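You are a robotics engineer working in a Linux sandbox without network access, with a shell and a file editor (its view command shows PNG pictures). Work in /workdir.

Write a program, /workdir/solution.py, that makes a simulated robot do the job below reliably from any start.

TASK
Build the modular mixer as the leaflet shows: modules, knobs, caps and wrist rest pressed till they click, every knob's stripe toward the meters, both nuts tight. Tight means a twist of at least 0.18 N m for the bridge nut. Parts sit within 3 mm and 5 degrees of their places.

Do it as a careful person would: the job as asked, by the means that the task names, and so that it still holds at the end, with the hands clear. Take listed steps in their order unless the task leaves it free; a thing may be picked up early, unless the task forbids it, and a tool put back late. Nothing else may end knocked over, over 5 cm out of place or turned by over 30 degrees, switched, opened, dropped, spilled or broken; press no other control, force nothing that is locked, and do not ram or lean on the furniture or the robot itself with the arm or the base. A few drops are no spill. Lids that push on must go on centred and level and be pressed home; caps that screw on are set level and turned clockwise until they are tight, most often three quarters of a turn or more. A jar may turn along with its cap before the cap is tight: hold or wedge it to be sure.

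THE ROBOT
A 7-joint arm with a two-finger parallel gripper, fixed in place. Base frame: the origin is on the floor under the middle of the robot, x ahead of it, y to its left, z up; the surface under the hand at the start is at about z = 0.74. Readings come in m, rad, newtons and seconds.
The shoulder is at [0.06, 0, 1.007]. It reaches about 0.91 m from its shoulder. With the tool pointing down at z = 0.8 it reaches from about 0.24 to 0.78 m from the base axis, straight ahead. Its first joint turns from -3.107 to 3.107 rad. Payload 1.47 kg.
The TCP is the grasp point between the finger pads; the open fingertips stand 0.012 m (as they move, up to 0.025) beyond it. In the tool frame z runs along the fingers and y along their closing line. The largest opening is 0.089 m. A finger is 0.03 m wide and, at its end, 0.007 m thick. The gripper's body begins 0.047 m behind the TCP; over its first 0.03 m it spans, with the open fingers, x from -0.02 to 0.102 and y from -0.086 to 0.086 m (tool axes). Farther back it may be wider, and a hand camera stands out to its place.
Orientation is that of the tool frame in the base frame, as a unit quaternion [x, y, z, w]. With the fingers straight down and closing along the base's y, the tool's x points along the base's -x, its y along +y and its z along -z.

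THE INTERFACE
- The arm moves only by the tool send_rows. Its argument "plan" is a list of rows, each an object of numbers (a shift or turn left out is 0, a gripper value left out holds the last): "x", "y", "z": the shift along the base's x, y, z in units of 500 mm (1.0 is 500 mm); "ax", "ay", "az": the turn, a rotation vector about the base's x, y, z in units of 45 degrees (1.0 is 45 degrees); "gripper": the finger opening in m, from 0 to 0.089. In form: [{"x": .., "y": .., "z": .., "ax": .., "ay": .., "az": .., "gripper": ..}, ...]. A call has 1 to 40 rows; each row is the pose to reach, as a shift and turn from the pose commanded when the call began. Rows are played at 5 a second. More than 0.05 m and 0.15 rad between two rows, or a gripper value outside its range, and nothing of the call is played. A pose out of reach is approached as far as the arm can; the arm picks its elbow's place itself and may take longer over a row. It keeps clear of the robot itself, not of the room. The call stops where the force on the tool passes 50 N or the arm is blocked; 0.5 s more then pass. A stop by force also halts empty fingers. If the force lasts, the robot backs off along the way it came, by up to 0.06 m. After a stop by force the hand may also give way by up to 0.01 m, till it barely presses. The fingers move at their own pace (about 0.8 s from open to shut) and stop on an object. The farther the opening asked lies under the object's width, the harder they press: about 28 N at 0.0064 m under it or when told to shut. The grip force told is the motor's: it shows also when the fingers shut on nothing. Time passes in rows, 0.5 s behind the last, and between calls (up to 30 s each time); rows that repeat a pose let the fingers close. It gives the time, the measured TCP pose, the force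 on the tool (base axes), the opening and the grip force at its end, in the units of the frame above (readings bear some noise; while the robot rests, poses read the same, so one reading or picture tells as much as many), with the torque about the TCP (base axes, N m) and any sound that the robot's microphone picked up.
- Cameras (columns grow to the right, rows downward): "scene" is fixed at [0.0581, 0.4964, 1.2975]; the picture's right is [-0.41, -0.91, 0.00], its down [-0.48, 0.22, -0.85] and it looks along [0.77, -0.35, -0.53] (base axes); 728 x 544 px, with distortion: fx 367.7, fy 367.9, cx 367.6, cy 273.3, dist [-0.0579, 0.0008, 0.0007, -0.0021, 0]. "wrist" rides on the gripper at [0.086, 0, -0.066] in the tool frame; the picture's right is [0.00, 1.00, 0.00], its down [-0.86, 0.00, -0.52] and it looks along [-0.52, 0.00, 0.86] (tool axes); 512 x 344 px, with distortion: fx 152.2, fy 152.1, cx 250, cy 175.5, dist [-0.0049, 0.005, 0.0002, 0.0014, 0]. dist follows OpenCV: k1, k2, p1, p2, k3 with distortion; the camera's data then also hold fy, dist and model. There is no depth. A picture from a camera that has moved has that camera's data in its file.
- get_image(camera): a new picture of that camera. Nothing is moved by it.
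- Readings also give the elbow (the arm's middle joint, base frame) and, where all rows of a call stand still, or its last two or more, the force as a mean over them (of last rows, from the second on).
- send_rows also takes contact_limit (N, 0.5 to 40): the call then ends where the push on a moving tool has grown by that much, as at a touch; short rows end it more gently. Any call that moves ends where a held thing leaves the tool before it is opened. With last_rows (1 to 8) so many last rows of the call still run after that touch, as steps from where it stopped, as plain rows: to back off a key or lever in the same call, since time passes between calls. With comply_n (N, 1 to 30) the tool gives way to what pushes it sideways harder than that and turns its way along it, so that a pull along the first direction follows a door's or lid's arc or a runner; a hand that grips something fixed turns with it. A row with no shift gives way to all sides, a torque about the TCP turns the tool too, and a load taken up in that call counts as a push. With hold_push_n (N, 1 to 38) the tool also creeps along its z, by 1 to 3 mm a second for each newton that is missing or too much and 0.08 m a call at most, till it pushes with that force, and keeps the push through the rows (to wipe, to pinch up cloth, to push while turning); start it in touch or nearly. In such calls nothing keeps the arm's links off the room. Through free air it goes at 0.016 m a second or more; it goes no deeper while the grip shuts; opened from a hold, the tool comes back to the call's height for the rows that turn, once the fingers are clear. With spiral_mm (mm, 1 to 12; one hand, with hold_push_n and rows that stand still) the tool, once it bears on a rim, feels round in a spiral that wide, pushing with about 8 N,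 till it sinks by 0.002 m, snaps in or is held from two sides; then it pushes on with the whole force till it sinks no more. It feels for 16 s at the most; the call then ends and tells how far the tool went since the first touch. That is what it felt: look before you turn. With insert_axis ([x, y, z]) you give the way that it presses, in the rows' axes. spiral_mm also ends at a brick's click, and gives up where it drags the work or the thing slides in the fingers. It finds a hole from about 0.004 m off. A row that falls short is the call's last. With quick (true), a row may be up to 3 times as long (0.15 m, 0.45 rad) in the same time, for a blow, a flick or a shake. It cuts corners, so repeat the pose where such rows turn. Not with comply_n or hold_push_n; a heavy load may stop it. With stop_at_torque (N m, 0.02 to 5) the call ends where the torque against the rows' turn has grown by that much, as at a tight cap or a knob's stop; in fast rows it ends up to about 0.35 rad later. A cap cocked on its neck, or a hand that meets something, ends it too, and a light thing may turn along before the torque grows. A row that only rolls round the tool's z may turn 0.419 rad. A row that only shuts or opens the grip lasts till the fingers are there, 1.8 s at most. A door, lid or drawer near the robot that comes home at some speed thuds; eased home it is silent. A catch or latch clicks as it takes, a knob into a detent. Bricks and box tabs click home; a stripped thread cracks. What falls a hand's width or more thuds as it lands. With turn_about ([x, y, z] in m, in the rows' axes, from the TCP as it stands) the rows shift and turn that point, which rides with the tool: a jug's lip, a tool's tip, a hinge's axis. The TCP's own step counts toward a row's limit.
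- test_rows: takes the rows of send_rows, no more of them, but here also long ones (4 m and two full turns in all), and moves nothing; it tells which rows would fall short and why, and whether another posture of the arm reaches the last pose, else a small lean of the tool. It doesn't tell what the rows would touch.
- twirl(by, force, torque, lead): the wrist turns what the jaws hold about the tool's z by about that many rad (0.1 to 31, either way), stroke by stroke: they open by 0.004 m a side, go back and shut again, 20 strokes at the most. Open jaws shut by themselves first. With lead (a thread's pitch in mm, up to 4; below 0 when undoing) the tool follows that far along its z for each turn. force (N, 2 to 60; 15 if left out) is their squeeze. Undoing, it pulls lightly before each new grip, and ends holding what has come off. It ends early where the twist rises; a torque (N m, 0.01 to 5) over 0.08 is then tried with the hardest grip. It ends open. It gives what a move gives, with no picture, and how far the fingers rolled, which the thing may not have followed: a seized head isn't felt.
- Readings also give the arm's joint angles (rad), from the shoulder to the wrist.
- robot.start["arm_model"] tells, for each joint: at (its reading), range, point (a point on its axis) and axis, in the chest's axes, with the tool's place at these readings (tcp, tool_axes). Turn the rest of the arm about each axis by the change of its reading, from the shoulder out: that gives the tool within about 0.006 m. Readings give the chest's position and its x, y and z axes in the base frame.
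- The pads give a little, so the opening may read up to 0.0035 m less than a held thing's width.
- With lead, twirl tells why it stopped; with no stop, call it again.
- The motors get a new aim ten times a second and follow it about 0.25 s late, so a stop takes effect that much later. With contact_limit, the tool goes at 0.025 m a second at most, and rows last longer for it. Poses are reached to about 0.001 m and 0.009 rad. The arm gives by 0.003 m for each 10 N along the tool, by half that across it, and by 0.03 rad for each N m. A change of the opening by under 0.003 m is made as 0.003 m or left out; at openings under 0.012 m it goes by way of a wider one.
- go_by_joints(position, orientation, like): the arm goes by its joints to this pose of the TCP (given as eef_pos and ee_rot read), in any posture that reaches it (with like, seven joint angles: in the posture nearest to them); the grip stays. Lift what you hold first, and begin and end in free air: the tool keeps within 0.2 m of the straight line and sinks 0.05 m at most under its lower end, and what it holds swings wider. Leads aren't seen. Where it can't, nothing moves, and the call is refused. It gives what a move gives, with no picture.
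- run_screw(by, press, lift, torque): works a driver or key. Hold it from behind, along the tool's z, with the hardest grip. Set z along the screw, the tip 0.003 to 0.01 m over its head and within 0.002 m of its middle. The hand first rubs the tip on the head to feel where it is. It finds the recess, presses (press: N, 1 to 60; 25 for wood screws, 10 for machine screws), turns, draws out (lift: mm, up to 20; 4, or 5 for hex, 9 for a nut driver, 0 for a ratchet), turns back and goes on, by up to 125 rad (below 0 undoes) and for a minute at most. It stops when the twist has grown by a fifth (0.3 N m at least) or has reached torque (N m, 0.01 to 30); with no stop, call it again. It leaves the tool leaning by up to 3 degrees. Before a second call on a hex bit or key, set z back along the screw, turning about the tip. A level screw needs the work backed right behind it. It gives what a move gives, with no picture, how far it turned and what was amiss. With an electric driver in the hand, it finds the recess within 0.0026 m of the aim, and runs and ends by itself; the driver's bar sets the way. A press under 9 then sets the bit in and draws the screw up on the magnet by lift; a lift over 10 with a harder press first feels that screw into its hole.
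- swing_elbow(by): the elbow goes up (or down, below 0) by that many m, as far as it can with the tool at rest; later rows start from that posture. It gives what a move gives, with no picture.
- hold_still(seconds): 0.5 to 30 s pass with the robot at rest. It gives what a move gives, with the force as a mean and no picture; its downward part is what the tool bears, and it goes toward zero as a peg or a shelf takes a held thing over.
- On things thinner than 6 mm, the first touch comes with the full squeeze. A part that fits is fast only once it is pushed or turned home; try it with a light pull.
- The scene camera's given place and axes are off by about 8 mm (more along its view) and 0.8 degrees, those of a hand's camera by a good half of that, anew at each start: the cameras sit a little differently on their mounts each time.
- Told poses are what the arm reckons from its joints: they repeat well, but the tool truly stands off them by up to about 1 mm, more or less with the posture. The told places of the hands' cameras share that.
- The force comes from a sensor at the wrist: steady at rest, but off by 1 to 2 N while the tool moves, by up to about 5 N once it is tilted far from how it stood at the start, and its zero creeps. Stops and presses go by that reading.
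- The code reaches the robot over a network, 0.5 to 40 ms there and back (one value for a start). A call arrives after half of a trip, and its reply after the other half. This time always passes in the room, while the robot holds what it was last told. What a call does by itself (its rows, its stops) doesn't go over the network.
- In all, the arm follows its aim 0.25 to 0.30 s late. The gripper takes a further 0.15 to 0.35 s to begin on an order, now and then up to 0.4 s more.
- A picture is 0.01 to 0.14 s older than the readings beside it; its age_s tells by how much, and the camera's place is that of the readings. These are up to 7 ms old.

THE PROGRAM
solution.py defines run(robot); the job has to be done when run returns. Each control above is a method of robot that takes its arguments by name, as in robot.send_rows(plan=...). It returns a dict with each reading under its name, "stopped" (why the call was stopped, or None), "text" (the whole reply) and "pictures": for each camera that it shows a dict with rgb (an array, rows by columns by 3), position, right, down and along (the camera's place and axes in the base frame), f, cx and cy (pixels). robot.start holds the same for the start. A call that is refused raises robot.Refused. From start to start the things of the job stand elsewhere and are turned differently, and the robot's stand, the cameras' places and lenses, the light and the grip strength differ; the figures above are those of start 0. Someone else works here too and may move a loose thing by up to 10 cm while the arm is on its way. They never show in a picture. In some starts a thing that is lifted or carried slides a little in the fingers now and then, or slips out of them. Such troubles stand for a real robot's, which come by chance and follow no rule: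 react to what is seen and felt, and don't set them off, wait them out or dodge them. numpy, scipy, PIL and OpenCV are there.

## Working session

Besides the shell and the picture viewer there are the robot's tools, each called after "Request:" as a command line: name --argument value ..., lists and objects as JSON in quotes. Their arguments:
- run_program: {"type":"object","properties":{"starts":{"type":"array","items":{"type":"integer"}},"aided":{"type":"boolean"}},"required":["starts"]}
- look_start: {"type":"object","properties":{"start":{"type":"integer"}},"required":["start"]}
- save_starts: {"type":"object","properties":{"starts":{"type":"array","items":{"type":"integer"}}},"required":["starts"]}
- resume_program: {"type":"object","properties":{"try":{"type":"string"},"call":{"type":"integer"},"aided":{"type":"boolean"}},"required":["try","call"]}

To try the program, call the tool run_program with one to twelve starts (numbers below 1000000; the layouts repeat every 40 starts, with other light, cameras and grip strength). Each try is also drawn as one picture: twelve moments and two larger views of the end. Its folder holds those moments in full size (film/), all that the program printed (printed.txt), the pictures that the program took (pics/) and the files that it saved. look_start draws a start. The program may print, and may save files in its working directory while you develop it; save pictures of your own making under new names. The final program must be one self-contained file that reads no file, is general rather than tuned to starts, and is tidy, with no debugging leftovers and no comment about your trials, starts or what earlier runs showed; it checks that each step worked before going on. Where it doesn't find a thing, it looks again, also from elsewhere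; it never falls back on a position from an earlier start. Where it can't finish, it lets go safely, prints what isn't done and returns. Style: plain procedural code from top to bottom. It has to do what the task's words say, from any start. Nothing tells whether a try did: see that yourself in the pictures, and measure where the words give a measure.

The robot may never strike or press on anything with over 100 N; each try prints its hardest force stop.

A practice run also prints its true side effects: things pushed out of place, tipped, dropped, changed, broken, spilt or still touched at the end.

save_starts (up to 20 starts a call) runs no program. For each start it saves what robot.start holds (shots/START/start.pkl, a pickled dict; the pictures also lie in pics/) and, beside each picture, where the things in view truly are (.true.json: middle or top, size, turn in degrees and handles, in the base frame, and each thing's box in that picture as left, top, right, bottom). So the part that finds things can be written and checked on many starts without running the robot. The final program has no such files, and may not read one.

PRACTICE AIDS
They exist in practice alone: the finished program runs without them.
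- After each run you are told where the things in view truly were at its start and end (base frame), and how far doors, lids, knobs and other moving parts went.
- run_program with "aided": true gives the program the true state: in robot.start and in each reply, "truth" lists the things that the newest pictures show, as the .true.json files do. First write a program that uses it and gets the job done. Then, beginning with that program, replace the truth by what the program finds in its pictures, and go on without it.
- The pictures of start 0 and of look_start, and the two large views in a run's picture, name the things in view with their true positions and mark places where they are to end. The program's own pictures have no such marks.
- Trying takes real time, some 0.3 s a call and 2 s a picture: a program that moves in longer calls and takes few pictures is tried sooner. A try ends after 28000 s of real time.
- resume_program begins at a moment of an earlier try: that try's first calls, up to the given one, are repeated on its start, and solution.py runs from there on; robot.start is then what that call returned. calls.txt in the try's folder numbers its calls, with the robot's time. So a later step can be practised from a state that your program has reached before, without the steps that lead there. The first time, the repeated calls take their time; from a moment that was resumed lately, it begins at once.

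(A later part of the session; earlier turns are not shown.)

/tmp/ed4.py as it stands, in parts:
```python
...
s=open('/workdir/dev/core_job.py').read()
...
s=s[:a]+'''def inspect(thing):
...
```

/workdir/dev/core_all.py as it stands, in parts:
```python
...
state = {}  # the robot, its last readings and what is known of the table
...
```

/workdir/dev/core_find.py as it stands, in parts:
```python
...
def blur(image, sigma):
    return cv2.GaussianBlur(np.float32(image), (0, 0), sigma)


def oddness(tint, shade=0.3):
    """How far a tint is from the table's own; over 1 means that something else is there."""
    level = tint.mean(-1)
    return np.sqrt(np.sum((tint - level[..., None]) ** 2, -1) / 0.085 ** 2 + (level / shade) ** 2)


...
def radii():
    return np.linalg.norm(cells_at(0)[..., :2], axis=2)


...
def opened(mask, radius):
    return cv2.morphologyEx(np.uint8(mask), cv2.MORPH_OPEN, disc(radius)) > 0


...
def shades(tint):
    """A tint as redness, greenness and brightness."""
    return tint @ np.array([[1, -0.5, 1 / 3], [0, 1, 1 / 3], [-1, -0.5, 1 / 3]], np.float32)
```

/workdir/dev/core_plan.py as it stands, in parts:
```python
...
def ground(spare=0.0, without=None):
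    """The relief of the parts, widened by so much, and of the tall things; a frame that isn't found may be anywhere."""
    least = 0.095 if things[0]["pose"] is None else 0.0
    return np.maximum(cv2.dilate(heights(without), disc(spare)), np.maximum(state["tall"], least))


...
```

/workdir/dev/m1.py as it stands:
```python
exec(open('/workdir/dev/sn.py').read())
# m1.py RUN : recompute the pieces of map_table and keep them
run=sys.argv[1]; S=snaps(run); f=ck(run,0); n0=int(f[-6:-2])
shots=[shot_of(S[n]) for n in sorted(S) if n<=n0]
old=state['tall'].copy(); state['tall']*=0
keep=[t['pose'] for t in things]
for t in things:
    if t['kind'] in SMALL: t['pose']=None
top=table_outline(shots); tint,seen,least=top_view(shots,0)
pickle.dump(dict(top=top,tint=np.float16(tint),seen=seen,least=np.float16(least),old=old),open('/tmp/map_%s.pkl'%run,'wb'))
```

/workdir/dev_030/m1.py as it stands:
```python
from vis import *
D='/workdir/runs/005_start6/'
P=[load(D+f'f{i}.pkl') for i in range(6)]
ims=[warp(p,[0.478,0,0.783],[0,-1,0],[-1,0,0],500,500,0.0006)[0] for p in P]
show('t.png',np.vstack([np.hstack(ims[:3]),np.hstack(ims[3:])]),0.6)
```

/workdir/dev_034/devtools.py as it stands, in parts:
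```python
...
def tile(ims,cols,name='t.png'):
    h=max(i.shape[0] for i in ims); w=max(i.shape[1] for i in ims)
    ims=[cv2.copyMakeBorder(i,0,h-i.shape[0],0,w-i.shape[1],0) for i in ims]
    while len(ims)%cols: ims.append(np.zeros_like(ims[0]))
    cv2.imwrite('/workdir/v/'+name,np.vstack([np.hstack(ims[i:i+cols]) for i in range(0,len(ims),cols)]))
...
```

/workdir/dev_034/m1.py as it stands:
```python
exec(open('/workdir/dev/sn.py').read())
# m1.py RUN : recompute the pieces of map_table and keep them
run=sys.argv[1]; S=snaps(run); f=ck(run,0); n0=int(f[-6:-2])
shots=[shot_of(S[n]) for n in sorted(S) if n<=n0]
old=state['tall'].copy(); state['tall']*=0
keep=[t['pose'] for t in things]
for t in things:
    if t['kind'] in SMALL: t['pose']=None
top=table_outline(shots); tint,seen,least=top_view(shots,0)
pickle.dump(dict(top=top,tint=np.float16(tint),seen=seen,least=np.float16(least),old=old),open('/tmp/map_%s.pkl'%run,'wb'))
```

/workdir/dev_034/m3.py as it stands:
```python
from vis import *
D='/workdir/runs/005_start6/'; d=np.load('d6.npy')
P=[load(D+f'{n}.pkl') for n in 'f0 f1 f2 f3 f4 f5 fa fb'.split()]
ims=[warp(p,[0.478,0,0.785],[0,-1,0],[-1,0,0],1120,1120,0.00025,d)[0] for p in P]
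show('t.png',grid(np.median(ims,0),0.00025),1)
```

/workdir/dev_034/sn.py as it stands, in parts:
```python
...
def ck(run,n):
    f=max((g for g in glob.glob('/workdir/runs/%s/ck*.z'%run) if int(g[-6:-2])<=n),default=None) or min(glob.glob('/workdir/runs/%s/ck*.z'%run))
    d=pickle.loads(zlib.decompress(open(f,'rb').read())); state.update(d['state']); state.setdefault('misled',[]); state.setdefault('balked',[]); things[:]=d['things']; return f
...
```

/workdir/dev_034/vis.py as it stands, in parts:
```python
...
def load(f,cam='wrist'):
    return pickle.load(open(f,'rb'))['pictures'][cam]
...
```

View /workdir/runs/035_start290/film.png

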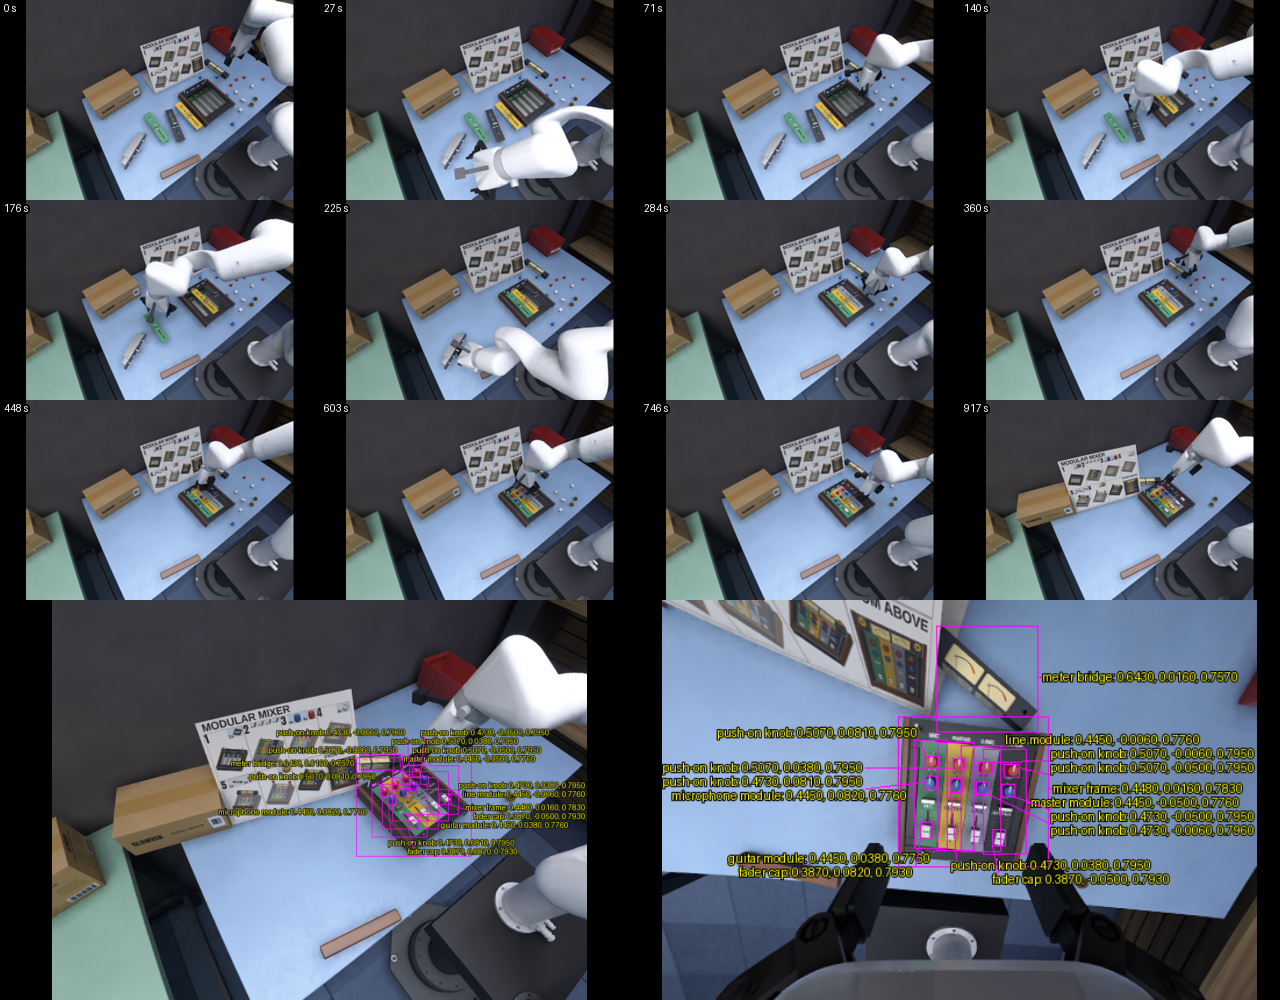

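```bash
cd /workdir && export OMP_NUM_THREADS=1 && python3 dev/m1.py 035_start290 && cat > dev/m4.py <<'E'
exec(open('/workdir/dev/sn.py').read())
run=sys.argv[1]; ck(run,int(sys.argv[2])); d=pickle.load(open('/tmp/map_%s.pkl'%run,'rb')); g=ground()
tint,seen,least=np.float32(d['tint']),d['seen'],np.float32(d['least'])
def show(im): return cv2.resize(np.ascontiguousarray(im[::-1,::-1][60:450,200:800]),None,fx=0.8,fy=0.8,interpolation=cv2.INTER_AREA)
a=cv2.applyColorMap(np.uint8(np.clip(np.sqrt(g/0.3),0,1)*255),cv2.COLORMAP_JET); a[~state['top']&(g==0)]=0
b=np.uint8(np.clip(np.exp(tint)*np.array([110,150,190]),0,255))[...,::-1]*seen[...,None]
c=cv2.applyColorMap(np.uint8(np.clip(least/3,0,1)*255),cv2.COLORMAP_JET)
coloured = (oddness(tint, np.inf) > 2) & (tint.max(2) > -0.8) & (radii() > 0.6)
tall = opened(seen & (least > 1) & (d["top"] | coloured), 0.03)
white = np.all(np.abs(shades(blur(tint, 3)) - (0.35, 0, 0)) < (0.3, 0.15, 0.9), 2)
e=np.uint8(np.dstack([d['top']*90,opened(tall&white,0.02)*255,tall*255]))
tile([show(x) for x in (a,b,c,e)],2)
E
python3 dev/m4.py 035_start290 384; sed -n '/^def table_colour/,/^def map_table/p' dev/core_find.py
```

```text
def table_colour(shots, where):
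    """The colour that is both common and bright in these cells, as its logarithm."""
    points = cells_at(0)[::8, ::8][where[::8, ::8]]
    colours = np.vstack([sample(s["rgb"], project(s, points[visible(s, points)])) for s in shots])
    colours = np.log(np.maximum(colours, 0) + 8)[::len(colours) // 1500 + 1]
    return colours[np.argmax(np.sum(oddness(colours[:, None] - colours, 0.5) < 0.7, 1) * np.exp(2 * colours.mean(1)))]


def radii():
    return np.linalg.norm(cells_at(0)[..., :2], axis=2)


def patches_of(shot):
    """The picture's logarithm at a quarter of its size; its smooth patches of about the table's colour, by number;
    and which of them shows at every fourth cell."""
    small = cv2.resize(np.log(blur(shot["rgb"], 0.6) + 8), None, fx=0.25, fy=0.25, interpolation=cv2.INTER_AREA)
    patches = ndimage.label(cv2.morphologyEx(small, cv2.MORPH_GRADIENT, np.ones((3, 3))).max(2) < 0.13)[0]
    seeds = np.bincount(patches.ravel(), (oddness(small - state["table"], 0.33) < 1).ravel())
    patches *= (seeds > 0.1 * np.bincount(patches.ravel()) + 2)[patches]
    cells, eye = cells_at(0, np.s_[::4, ::4]), camera(shot)[:3, 3]
    pixels = project(shot, cells)
    seen = in_picture(shot, pixels) & (eye[2] - TABLE > 0.35 * np.linalg.norm(cells - eye, axis=2))
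    seen[seen] = ~behind(hand_boxes(shot["width"]), shot["tool"], eye, cells[seen], 0.003)
    pixels = np.int32((pixels + 0.5) / 4) * seen[..., None]
    return small, patches, patches[pixels[..., 1], pixels[..., 0]] * seen


def table_outline(shots):
    """The cells of the table: all round the patches that are bright and plain, as those of the floor are not."""
    bare = False
    for shot in shots:
        small, patches, cells = patches_of(shot)
        level, cores = small.mean(2) - state["table"].mean(), patches * ndimage.binary_erosion(patches, np.ones((3, 3)))
        rough = np.abs(level - cv2.blur(level, (3, 3)))
        plain = [n for n in np.unique(cores)[1:] if np.sum(cores == n) > 15
                 and np.percentile(level[cores == n], 80) - 40 * np.percentile(rough[cores == n], 75) > -0.57]
        bare = bare | np.isin(cells, plain)
    hull = cv2.convexHull(np.int32(np.argwhere(ndimage.binary_opening(bare, np.ones((2, 2))))[:, ::-1] * 4))
    return cv2.fillConvexPoly(np.zeros(GRID, np.uint8), hull, 1) > 0


def tint_of(shot):
    """The picture as the logarithm of its colours over the table's colour in the same light."""
    if "tint" not in shot:
        small, patches, cells = patches_of(shot)
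        top = state["top"][::4, ::4]
        on, off = (np.bincount(cells[where], minlength=patches.max() + 1) for where in (top, ~top))
        smooth, field = (patches > 0) & (on >= 0.1 * off)[patches], state["table"]
        for shade in (0.5, 0.4, 0.3, 0.3, 0.3, 0.3):
            bare = ((oddness(small - field, shade) < 1) & smooth)[..., None]
            sums = np.concatenate([small * bare, bare], 2)
            sums = blur(sums, 2.5) + 0.05 * blur(sums, 10) + 1e-4 * np.r_[state["table"], 1]
            field = sums[..., :3] / sums[..., 3:]
        shot["tint"] = np.float32(np.log(blur(shot["rgb"], 0.6) + 8) - cv2.resize(field, shot["rgb"].shape[1::-1]))
    return shot["tint"]


def unexplained(shot, parts):
    """Which pixels show neither the hand nor one of these parts."""
    rows, columns = shot["rgb"].shape[:2]
    pixels = np.stack(np.meshgrid(np.arange(0.5, columns, 2), np.arange(0.5, rows, 2)), -1)
    eye = camera(shot)[:3, 3]
    far = eye + rays(shot, pixels.reshape(-1, 2))
    hidden = behind(hand_boxes(shot["width"]), shot["tool"], eye, far, 0.003)
    for thing in parts:
        hidden |= behind(MODELS[thing["kind"]]["boxes"], place_in(thing, shot), eye, far, 0.002)
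    return cv2.resize(np.float32(~hidden).reshape(pixels.shape[:2]), (columns, rows))


def around(point, radius):
    low, high = cell_of(point[:2] - radius), cell_of(point[:2] + radius)
    return np.s_[low[0]:high[0] + 1, low[1]:high[1] + 1]


def top_view(shots, height, on_frame=False):
    """The tint from straight above at this height, without the known parts; where it is seen; its least oddness.
    A view of what lies on the frame keeps the frame and its long parts in."""
    parts = [t for t in known() if not on_frame or all(t is not b for b in base())]
    total, least = np.zeros(GRID + (4,), np.float32), np.full(GRID, np.inf, np.float32)
    for shot in shots:
        eye = camera(shot)[:3, 3]
        window = around(eye, 1.9 * (eye[2] - TABLE))
        cells = cells_at(height, window)
        pixels = project(shot, cells)
        steep = (eye[2] - TABLE - height) / np.linalg.norm(cells - eye, axis=2)
        seen = in_picture(shot, pixels) & (sample(unexplained(shot, parts), pixels) > 0.9) & (steep > 0.45)
        tint = sample(tint_of(shot), pixels)
        total[window] += np.dstack([tint, np.ones(seen.shape)]) * (seen * steep ** 12)[..., None]
        least[window] = np.minimum(least[window], np.where(seen, oddness(tint), np.inf))
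    return total[..., :3] / np.maximum(total[..., 3:], 1e-12), total[..., 3] > 0, least


def disc(radius):
    return cv2.getStructuringElement(cv2.MORPH_ELLIPSE, (2 * int(round(radius / CELL)) + 1,) * 2)


def opened(mask, radius):
    return cv2.morphologyEx(np.uint8(mask), cv2.MORPH_OPEN, disc(radius)) > 0


def grown(mask, radius):
    return cv2.dilate(np.uint8(mask), disc(radius)) > 0


def map_table(shots):
```

View /workdir/v/t.png

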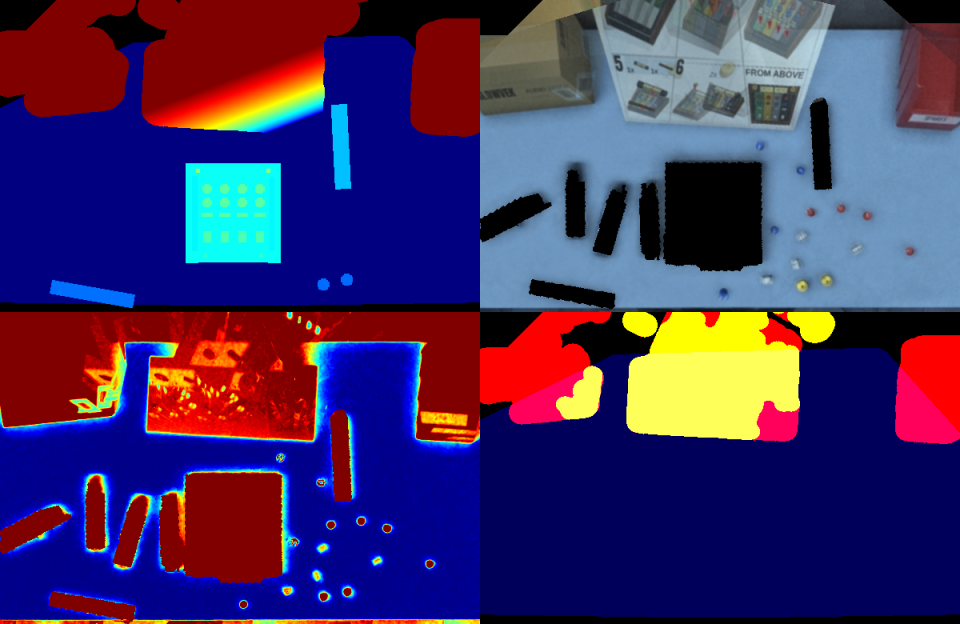

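```bash
cd /workdir; ls; ls dev; grep -n "def " dev/core_find.py
```

```text
dev
dev_013
dev_015
dev_020
dev_024
dev_026
dev_030
dev_034
final_031.py
pics
runs
shots
solution.py
start0
v
build.sh
c1.py
c2.py
c3.py
c4.py
core_all.py
core_arm.py
core_cal.py
core_fallen.py
core_find.py
core_fit.py
core_job.py
core_models.py
core_parts.py
core_plan.py
crop.py
cropat.py
d6.npy
data.py
devtools.py
e1.py
e2.py
e3.py
e4.py
e_common.py
exp_move.py
f1.py
f10.py
f11.py
f12.py
f2.py
f3.py
f4.py
f5.py
f6.py
f7.py
f8.py
f9.py
frames.pkl
g1.pkl
g1.py
g2.py
g3.py
h1.py
k1.py
k2.pkl
k2.py
k3.pkl
k3.py
k4.py
k5.py
k6.py
k7.py
k8.py
lg.sh
lib0.py
lint.py
load.py
long0.pkl
long35.pkl
m1.py
m2.py
m3.py
m4.py
m5.py
m6.py
m7.py
mk.sh
mont.py
mount6.npy
mounts.pkl
n1.py
new_fallen.py
nuts.py
p1.py
p2.py
q1.py
q2.py
q3.py
q4.py
q5.py
rel.py
s1.py
slips.py
sm.sh
sn.py
st.py
st2.py
sub.py
t2.py
t3.py
vis.py
wrap.py
x_drop.py
x_nut_head.py
10:def cell_of(points):
15:def cells_at(height, window=np.s_[:, :]):
20:def blur(image, sigma):
24:def oddness(tint, shade=0.3):
30:def table_colour(shots, where):
38:def radii():
42:def patches_of(shot):
57:def table_outline(shots):
71:def tint_of(shot):
87:def unexplained(shot, parts):
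99:def around(point, radius):
104:def top_view(shots, height, on_frame=False):
122:def disc(radius):
126:def opened(mask, radius):
130:def grown(mask, radius):
134:def map_table(shots):
154:def shades(tint):
```

```bash
cd /workdir; cat dev/m3.py; echo ------; cat dev/m4.py; echo ------; cat dev/m1.py; echo -----; cat dev/build.sh; ls /tmp/map_*.pkl
```

```text
exec(open('/workdir/dev/sn.py').read())
ims=[]
for f in sorted(glob.glob('/tmp/map_*.pkl')):
    d=pickle.load(open(f,'rb'))
    table_outline=lambda s:d['top']; top_view=lambda s,h:(np.float32(d['tint']),d['seen'],np.float32(d['least'])); map_table(None); g=state['tall']
    im=cv2.applyColorMap(np.uint8(np.clip(np.sqrt(g/0.3),0,1)*255),cv2.COLORMAP_JET); im[~d['top']&(g==0)]=0
    im=im[::-1,::-1][20:330,50:850].copy(); im=cv2.resize(im,None,fx=0.25,fy=0.25,interpolation=cv2.INTER_AREA); cv2.putText(im,f[-7:-4],(5,72),0,0.4,(255,255,255),1); ims.append(im)
tile(ims,6)
------
exec(open('/workdir/dev/sn.py').read())
run=sys.argv[1]; ck(run,int(sys.argv[2])); d=pickle.load(open('/tmp/map_%s.pkl'%run,'rb')); g=ground()
tint,seen,least=np.float32(d['tint']),d['seen'],np.float32(d['least'])
def show(im): return cv2.resize(np.ascontiguousarray(im[::-1,::-1][60:450,200:800]),None,fx=0.8,fy=0.8,interpolation=cv2.INTER_AREA)
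a=cv2.applyColorMap(np.uint8(np.clip(np.sqrt(g/0.3),0,1)*255),cv2.COLORMAP_JET); a[~state['top']&(g==0)]=0
b=np.uint8(np.clip(np.exp(tint)*np.array([110,150,190]),0,255))[...,::-1]*seen[...,None]
c=cv2.applyColorMap(np.uint8(np.clip(least/3,0,1)*255),cv2.COLORMAP_JET)
coloured = (oddness(tint, np.inf) > 2) & (tint.max(2) > -0.8) & (radii() > 0.6)
tall = opened(seen & (least > 1) & (d["top"] | coloured), 0.03)
white = np.all(np.abs(shades(blur(tint, 3)) - (0.35, 0, 0)) < (0.3, 0.15, 0.9), 2)
e=np.uint8(np.dstack([d['top']*90,opened(tall&white,0.02)*255,tall*255]))
tile([show(x) for x in (a,b,c,e)],2)
------
exec(open('/workdir/dev/sn.py').read())
# m1.py RUN : recompute the pieces of map_table and keep them
run=sys.argv[1]; S=snaps(run); f=ck(run,0); n0=int(f[-6:-2])
shots=[shot_of(S[n]) for n in sorted(S) if n<=n0]
old=state['tall'].copy(); state['tall']*=0
keep=[t['pose'] for t in things]
for t in things:
    if t['kind'] in SMALL: t['pose']=None
top=table_outline(shots); tint,seen,least=top_view(shots,0)
pickle.dump(dict(top=top,tint=np.float16(tint),seen=seen,least=np.float16(least),old=old),open('/tmp/map_%s.pkl'%run,'wb'))
-----
#!/bin/sh
# build.sh final | dev [resume checkpoint] [extra file]
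cd /workdir/dev
cat core_models.py core_fit.py core_cal.py core_find.py core_parts.py core_fallen.py core_arm.py core_plan.py core_job.py > core_all.py
if [ "$1" = final ]; then cp core_all.py ../solution.py; exit; fi
{ cat core_all.py; echo; if [ -n "$2" ] && [ "$2" != - ]; then echo "RESUME = '/workdir/runs/$2'"; else echo "RESUME = None"; fi
  if [ -n "$3" ]; then python3 -c "print('DEV_EXTRA = [%r]' % open('$3').read())"; else echo "DEV_EXTRA = []"; fi; cat wrap.py; } > ../solution.py
python3 -m py_compile ../solution.py; rm -rf ../__pycache__
/tmp/map_030_start236.pkl
/tmp/map_030_start237.pkl
/tmp/map_030_start238.pkl
/tmp/map_030_start239.pkl
/tmp/map_030_start240.pkl
/tmp/map_030_start241.pkl
/tmp/map_030_start242.pkl
/tmp/map_030_start243.pkl
/tmp/map_030_start244.pkl
/tmp/map_030_start245.pkl
/tmp/map_030_start246.pkl
/tmp/map_030_start247.pkl
/tmp/map_032_start259.pkl
/tmp/map_032_start260.pkl
/tmp/map_032_start261.pkl
/tmp/map_032_start262.pkl
/tmp/map_032_start263.pkl
/tmp/map_032_start264.pkl
/tmp/map_032_start265.pkl
/tmp/map_032_start266.pkl
/tmp/map_032_start267.pkl
/tmp/map_032_start268.pkl
/tmp/map_032_start269.pkl
/tmp/map_032_start270.pkl
/tmp/map_034_start271.pkl
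/tmp/map_034_start272.pkl
/tmp/map_034_start273.pkl
/tmp/map_034_start274.pkl
/tmp/map_034_start275.pkl
/tmp/map_034_start276.pkl
/tmp/map_034_start277.pkl
/tmp/map_034_start278.pkl
/tmp/map_034_start279.pkl
/tmp/map_034_start280.pkl
/tmp/map_034_start281.pkl
/tmp/map_034_start282.pkl
/tmp/map_035_start290.pkl
```

```bash
cd /workdir; cat dev/core_find.py; cat dev/sn.py
```

```text
# ---------------------------------------------------------------- views from above

CELL = 0.002
CORNER = np.array([-0.2, -1.0])
GRID = (650, 1000)


def cell_of(points):
    index = np.clip(np.rint((points[..., :2] - CORNER) / CELL).astype(int), 0, np.array(GRID) - 1)
    return index[..., 0], index[..., 1]


def cells_at(height, window=np.s_[:, :]):
    x, y = np.meshgrid(*[CORNER[i] + CELL * np.arange(GRID[i])[window[i]] for i in (0, 1)], indexing="ij")
    return np.stack([x, y, np.full(x.shape, TABLE + height)], -1)


def blur(image, sigma):
    return cv2.GaussianBlur(np.float32(image), (0, 0), sigma)


def oddness(tint, shade=0.3):
    """How far a tint is from the table's own; over 1 means that something else is there."""
    level = tint.mean(-1)
    return np.sqrt(np.sum((tint - level[..., None]) ** 2, -1) / 0.085 ** 2 + (level / shade) ** 2)


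def table_colour(shots, where):
    """The colour that is both common and bright in these cells, as its logarithm."""
    points = cells_at(0)[::8, ::8][where[::8, ::8]]
    colours = np.vstack([sample(s["rgb"], project(s, points[visible(s, points)])) for s in shots])
    colours = np.log(np.maximum(colours, 0) + 8)[::len(colours) // 1500 + 1]
    return colours[np.argmax(np.sum(oddness(colours[:, None] - colours, 0.5) < 0.7, 1) * np.exp(2 * colours.mean(1)))]


def radii():
    return np.linalg.norm(cells_at(0)[..., :2], axis=2)


def patches_of(shot):
    """The picture's logarithm at a quarter of its size; its smooth patches of about the table's colour, by number;
    and which of them shows at every fourth cell."""
    small = cv2.resize(np.log(blur(shot["rgb"], 0.6) + 8), None, fx=0.25, fy=0.25, interpolation=cv2.INTER_AREA)
    patches = ndimage.label(cv2.morphologyEx(small, cv2.MORPH_GRADIENT, np.ones((3, 3))).max(2) < 0.13)[0]
    seeds = np.bincount(patches.ravel(), (oddness(small - state["table"], 0.33) < 1).ravel())
    patches *= (seeds > 0.1 * np.bincount(patches.ravel()) + 2)[patches]
    cells, eye = cells_at(0, np.s_[::4, ::4]), camera(shot)[:3, 3]
    pixels = project(shot, cells)
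    seen = in_picture(shot, pixels) & (eye[2] - TABLE > 0.35 * np.linalg.norm(cells - eye, axis=2))
    seen[seen] = ~behind(hand_boxes(shot["width"]), shot["tool"], eye, cells[seen], 0.003)
    pixels = np.int32((pixels + 0.5) / 4) * seen[..., None]
    return small, patches, patches[pixels[..., 1], pixels[..., 0]] * seen


def table_outline(shots):
    """The cells of the table: all round the patches that are bright and plain, as those of the floor are not."""
    bare = False
    for shot in shots:
        small, patches, cells = patches_of(shot)
        level, cores = small.mean(2) - state["table"].mean(), patches * ndimage.binary_erosion(patches, np.ones((3, 3)))
        rough = np.abs(level - cv2.blur(level, (3, 3)))
        plain = [n for n in np.unique(cores)[1:] if np.sum(cores == n) > 15
                 and np.percentile(level[cores == n], 80) - 40 * np.percentile(rough[cores == n], 75) > -0.57]
        bare = bare | np.isin(cells, plain)
    hull = cv2.convexHull(np.int32(np.argwhere(ndimage.binary_opening(bare, np.ones((2, 2))))[:, ::-1] * 4))
    return cv2.fillConvexPoly(np.zeros(GRID, np.uint8), hull, 1) > 0


def tint_of(shot):
    """The picture as the logarithm of its colours over the table's colour in the same light."""
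    if "tint" not in shot:
        small, patches, cells = patches_of(shot)
        top = state["top"][::4, ::4]
        on, off = (np.bincount(cells[where], minlength=patches.max() + 1) for where in (top, ~top))
        smooth, field = (patches > 0) & (on >= 0.1 * off)[patches], state["table"]
        for shade in (0.5, 0.4, 0.3, 0.3, 0.3, 0.3):
            bare = ((oddness(small - field, shade) < 1) & smooth)[..., None]
            sums = np.concatenate([small * bare, bare], 2)
            sums = blur(sums, 2.5) + 0.05 * blur(sums, 10) + 1e-4 * np.r_[state["table"], 1]
            field = sums[..., :3] / sums[..., 3:]
        shot["tint"] = np.float32(np.log(blur(shot["rgb"], 0.6) + 8) - cv2.resize(field, shot["rgb"].shape[1::-1]))
    return shot["tint"]


def unexplained(shot, parts):
    """Which pixels show neither the hand nor one of these parts."""
    rows, columns = shot["rgb"].shape[:2]
    pixels = np.stack(np.meshgrid(np.arange(0.5, columns, 2), np.arange(0.5, rows, 2)), -1)
    eye = camera(shot)[:3, 3]
    far = eye + rays(shot, pixels.reshape(-1, 2))
    hidden = behind(hand_boxes(shot["width"]), shot["tool"], eye, far, 0.003)
    for thing in parts:
        hidden |= behind(MODELS[thing["kind"]]["boxes"], place_in(thing, shot), eye, far, 0.002)
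    return cv2.resize(np.float32(~hidden).reshape(pixels.shape[:2]), (columns, rows))


def around(point, radius):
    low, high = cell_of(point[:2] - radius), cell_of(point[:2] + radius)
    return np.s_[low[0]:high[0] + 1, low[1]:high[1] + 1]


def top_view(shots, height, on_frame=False):
    """The tint from straight above at this height, without the known parts; where it is seen; its least oddness.
    A view of what lies on the frame keeps the frame and its long parts in."""
    parts = [t for t in known() if not on_frame or all(t is not b for b in base())]
    total, least = np.zeros(GRID + (4,), np.float32), np.full(GRID, np.inf, np.float32)
    for shot in shots:
        eye = camera(shot)[:3, 3]
        window = around(eye, 1.9 * (eye[2] - TABLE))
        cells = cells_at(height, window)
        pixels = project(shot, cells)
        steep = (eye[2] - TABLE - height) / np.linalg.norm(cells - eye, axis=2)
        seen = in_picture(shot, pixels) & (sample(unexplained(shot, parts), pixels) > 0.9) & (steep > 0.45)
        tint = sample(tint_of(shot), pixels)
        total[window] += np.dstack([tint, np.ones(seen.shape)]) * (seen * steep ** 12)[..., None]
        least[window] = np.minimum(least[window], np.where(seen, oddness(tint), np.inf))
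    return total[..., :3] / np.maximum(total[..., 3:], 1e-12), total[..., 3] > 0, least


def disc(radius):
    return cv2.getStructuringElement(cv2.MORPH_ELLIPSE, (2 * int(round(radius / CELL)) + 1,) * 2)


def opened(mask, radius):
    return cv2.morphologyEx(np.uint8(mask), cv2.MORPH_OPEN, disc(radius)) > 0


def grown(mask, radius):
    return cv2.dilate(np.uint8(mask), disc(radius)) > 0


def map_table(shots):
    """The table's outline, and where tall things that aren't parts stand on it. The leaflet leans back."""
    state["top"] = table_outline(shots)
    tint, seen, least = top_view(shots, 0)
    coloured = (oddness(tint, np.inf) > 2) & (tint.max(2) > -0.8) & (radii() > 0.6)
    tall = opened(seen & (least > 1) & (state["top"] | coloured), 0.03)
    state["tall"] = np.float32(grown(tall, 0.012)) * 0.3
    white = np.all(np.abs(shades(blur(tint, 3)) - (0.35, 0, 0)) < (0.3, 0.15, 0.9), 2)
    paper = ndimage.label(opened(tall & white, 0.02))[0]
    if paper.any():
        leaflet = paper == np.bincount(paper[paper > 0]).argmax()
        rim = cv2.boxPoints(cv2.minAreaRect(np.int32(np.argwhere(leaflet)))) * CELL + CORNER
        sides = [side / np.linalg.norm(side) for side in np.roll(rim, 1, 0) - rim]
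        back = max(sides, key=lambda way: way @ rim.mean(0))
        slope = np.maximum(1.9 * (cells_at(0)[..., :2] @ back - np.min(rim @ back) + 0.008), 0)
        blocks = ndimage.label(state["tall"] * grown(leaflet, 0.14))[0]
        leaning = blocks == blocks[leaflet][0]
        state["tall"][leaning] = np.minimum(state["tall"], slope)[leaning]


def shades(tint):
    """A tint as redness, greenness and brightness."""
    return tint @ np.array([[1, -0.5, 1 / 3], [0, 1, 1 / 3], [-1, -0.5, 1 / 3]], np.float32)
FILES=['core_all.py','devtools.py']
exec(open('/workdir/dev/load.py').read())
import zlib
def snaps(run):
    out={}
    with open('/workdir/runs/%s/snaps.pkl'%run,'rb') as f:
        while True:
            try: d=pickle.load(f)
            except EOFError: break
            out[d['n']]=d
    return out
def shot_of(d):
    s=dict(d['shot']); s['rgb']=np.float32(cv2.imdecode(d['png'],1)); s.pop('tint',None); return s
def restore(d):
    import copy
    things[:]=copy.deepcopy(d['things']); state['mount']=d['mount']
    if d['table'] is not None: state['table']=d['table']
    return shot_of(d)
def ck(run,n):
    f=max((g for g in glob.glob('/workdir/runs/%s/ck*.z'%run) if int(g[-6:-2])<=n),default=None) or min(glob.glob('/workdir/runs/%s/ck*.z'%run))
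    d=pickle.loads(zlib.decompress(open(f,'rb').read())); state.update(d['state']); state.setdefault('misled',[]); state.setdefault('balked',[]); things[:]=d['things']; return f
def pic(d,scale=2,marks=True):
    s=restore(d); im=overlay(s,things if marks else [],scale); cv2.putText(im,str(d['n']),(5,20),0,0.7,(0,255,255),2); return im
if __name__=='__main__' and len(sys.argv)>2 and sys.argv[0].endswith('sn.py'):
    ims=[]; S={}
    sc=float(sys.argv[1])
    for a in sys.argv[2:]:
        if '_' in a: S=snaps(a); continue
        n=min(S,key=lambda k:abs(k-int(a.rstrip('r')))); ims.append(pic(S[n],sc,not a.endswith('r')))
    tile(ims,1 if len(ims)==1 else 2 if len(ims)<=4 or sc>1.1 else 3)
```

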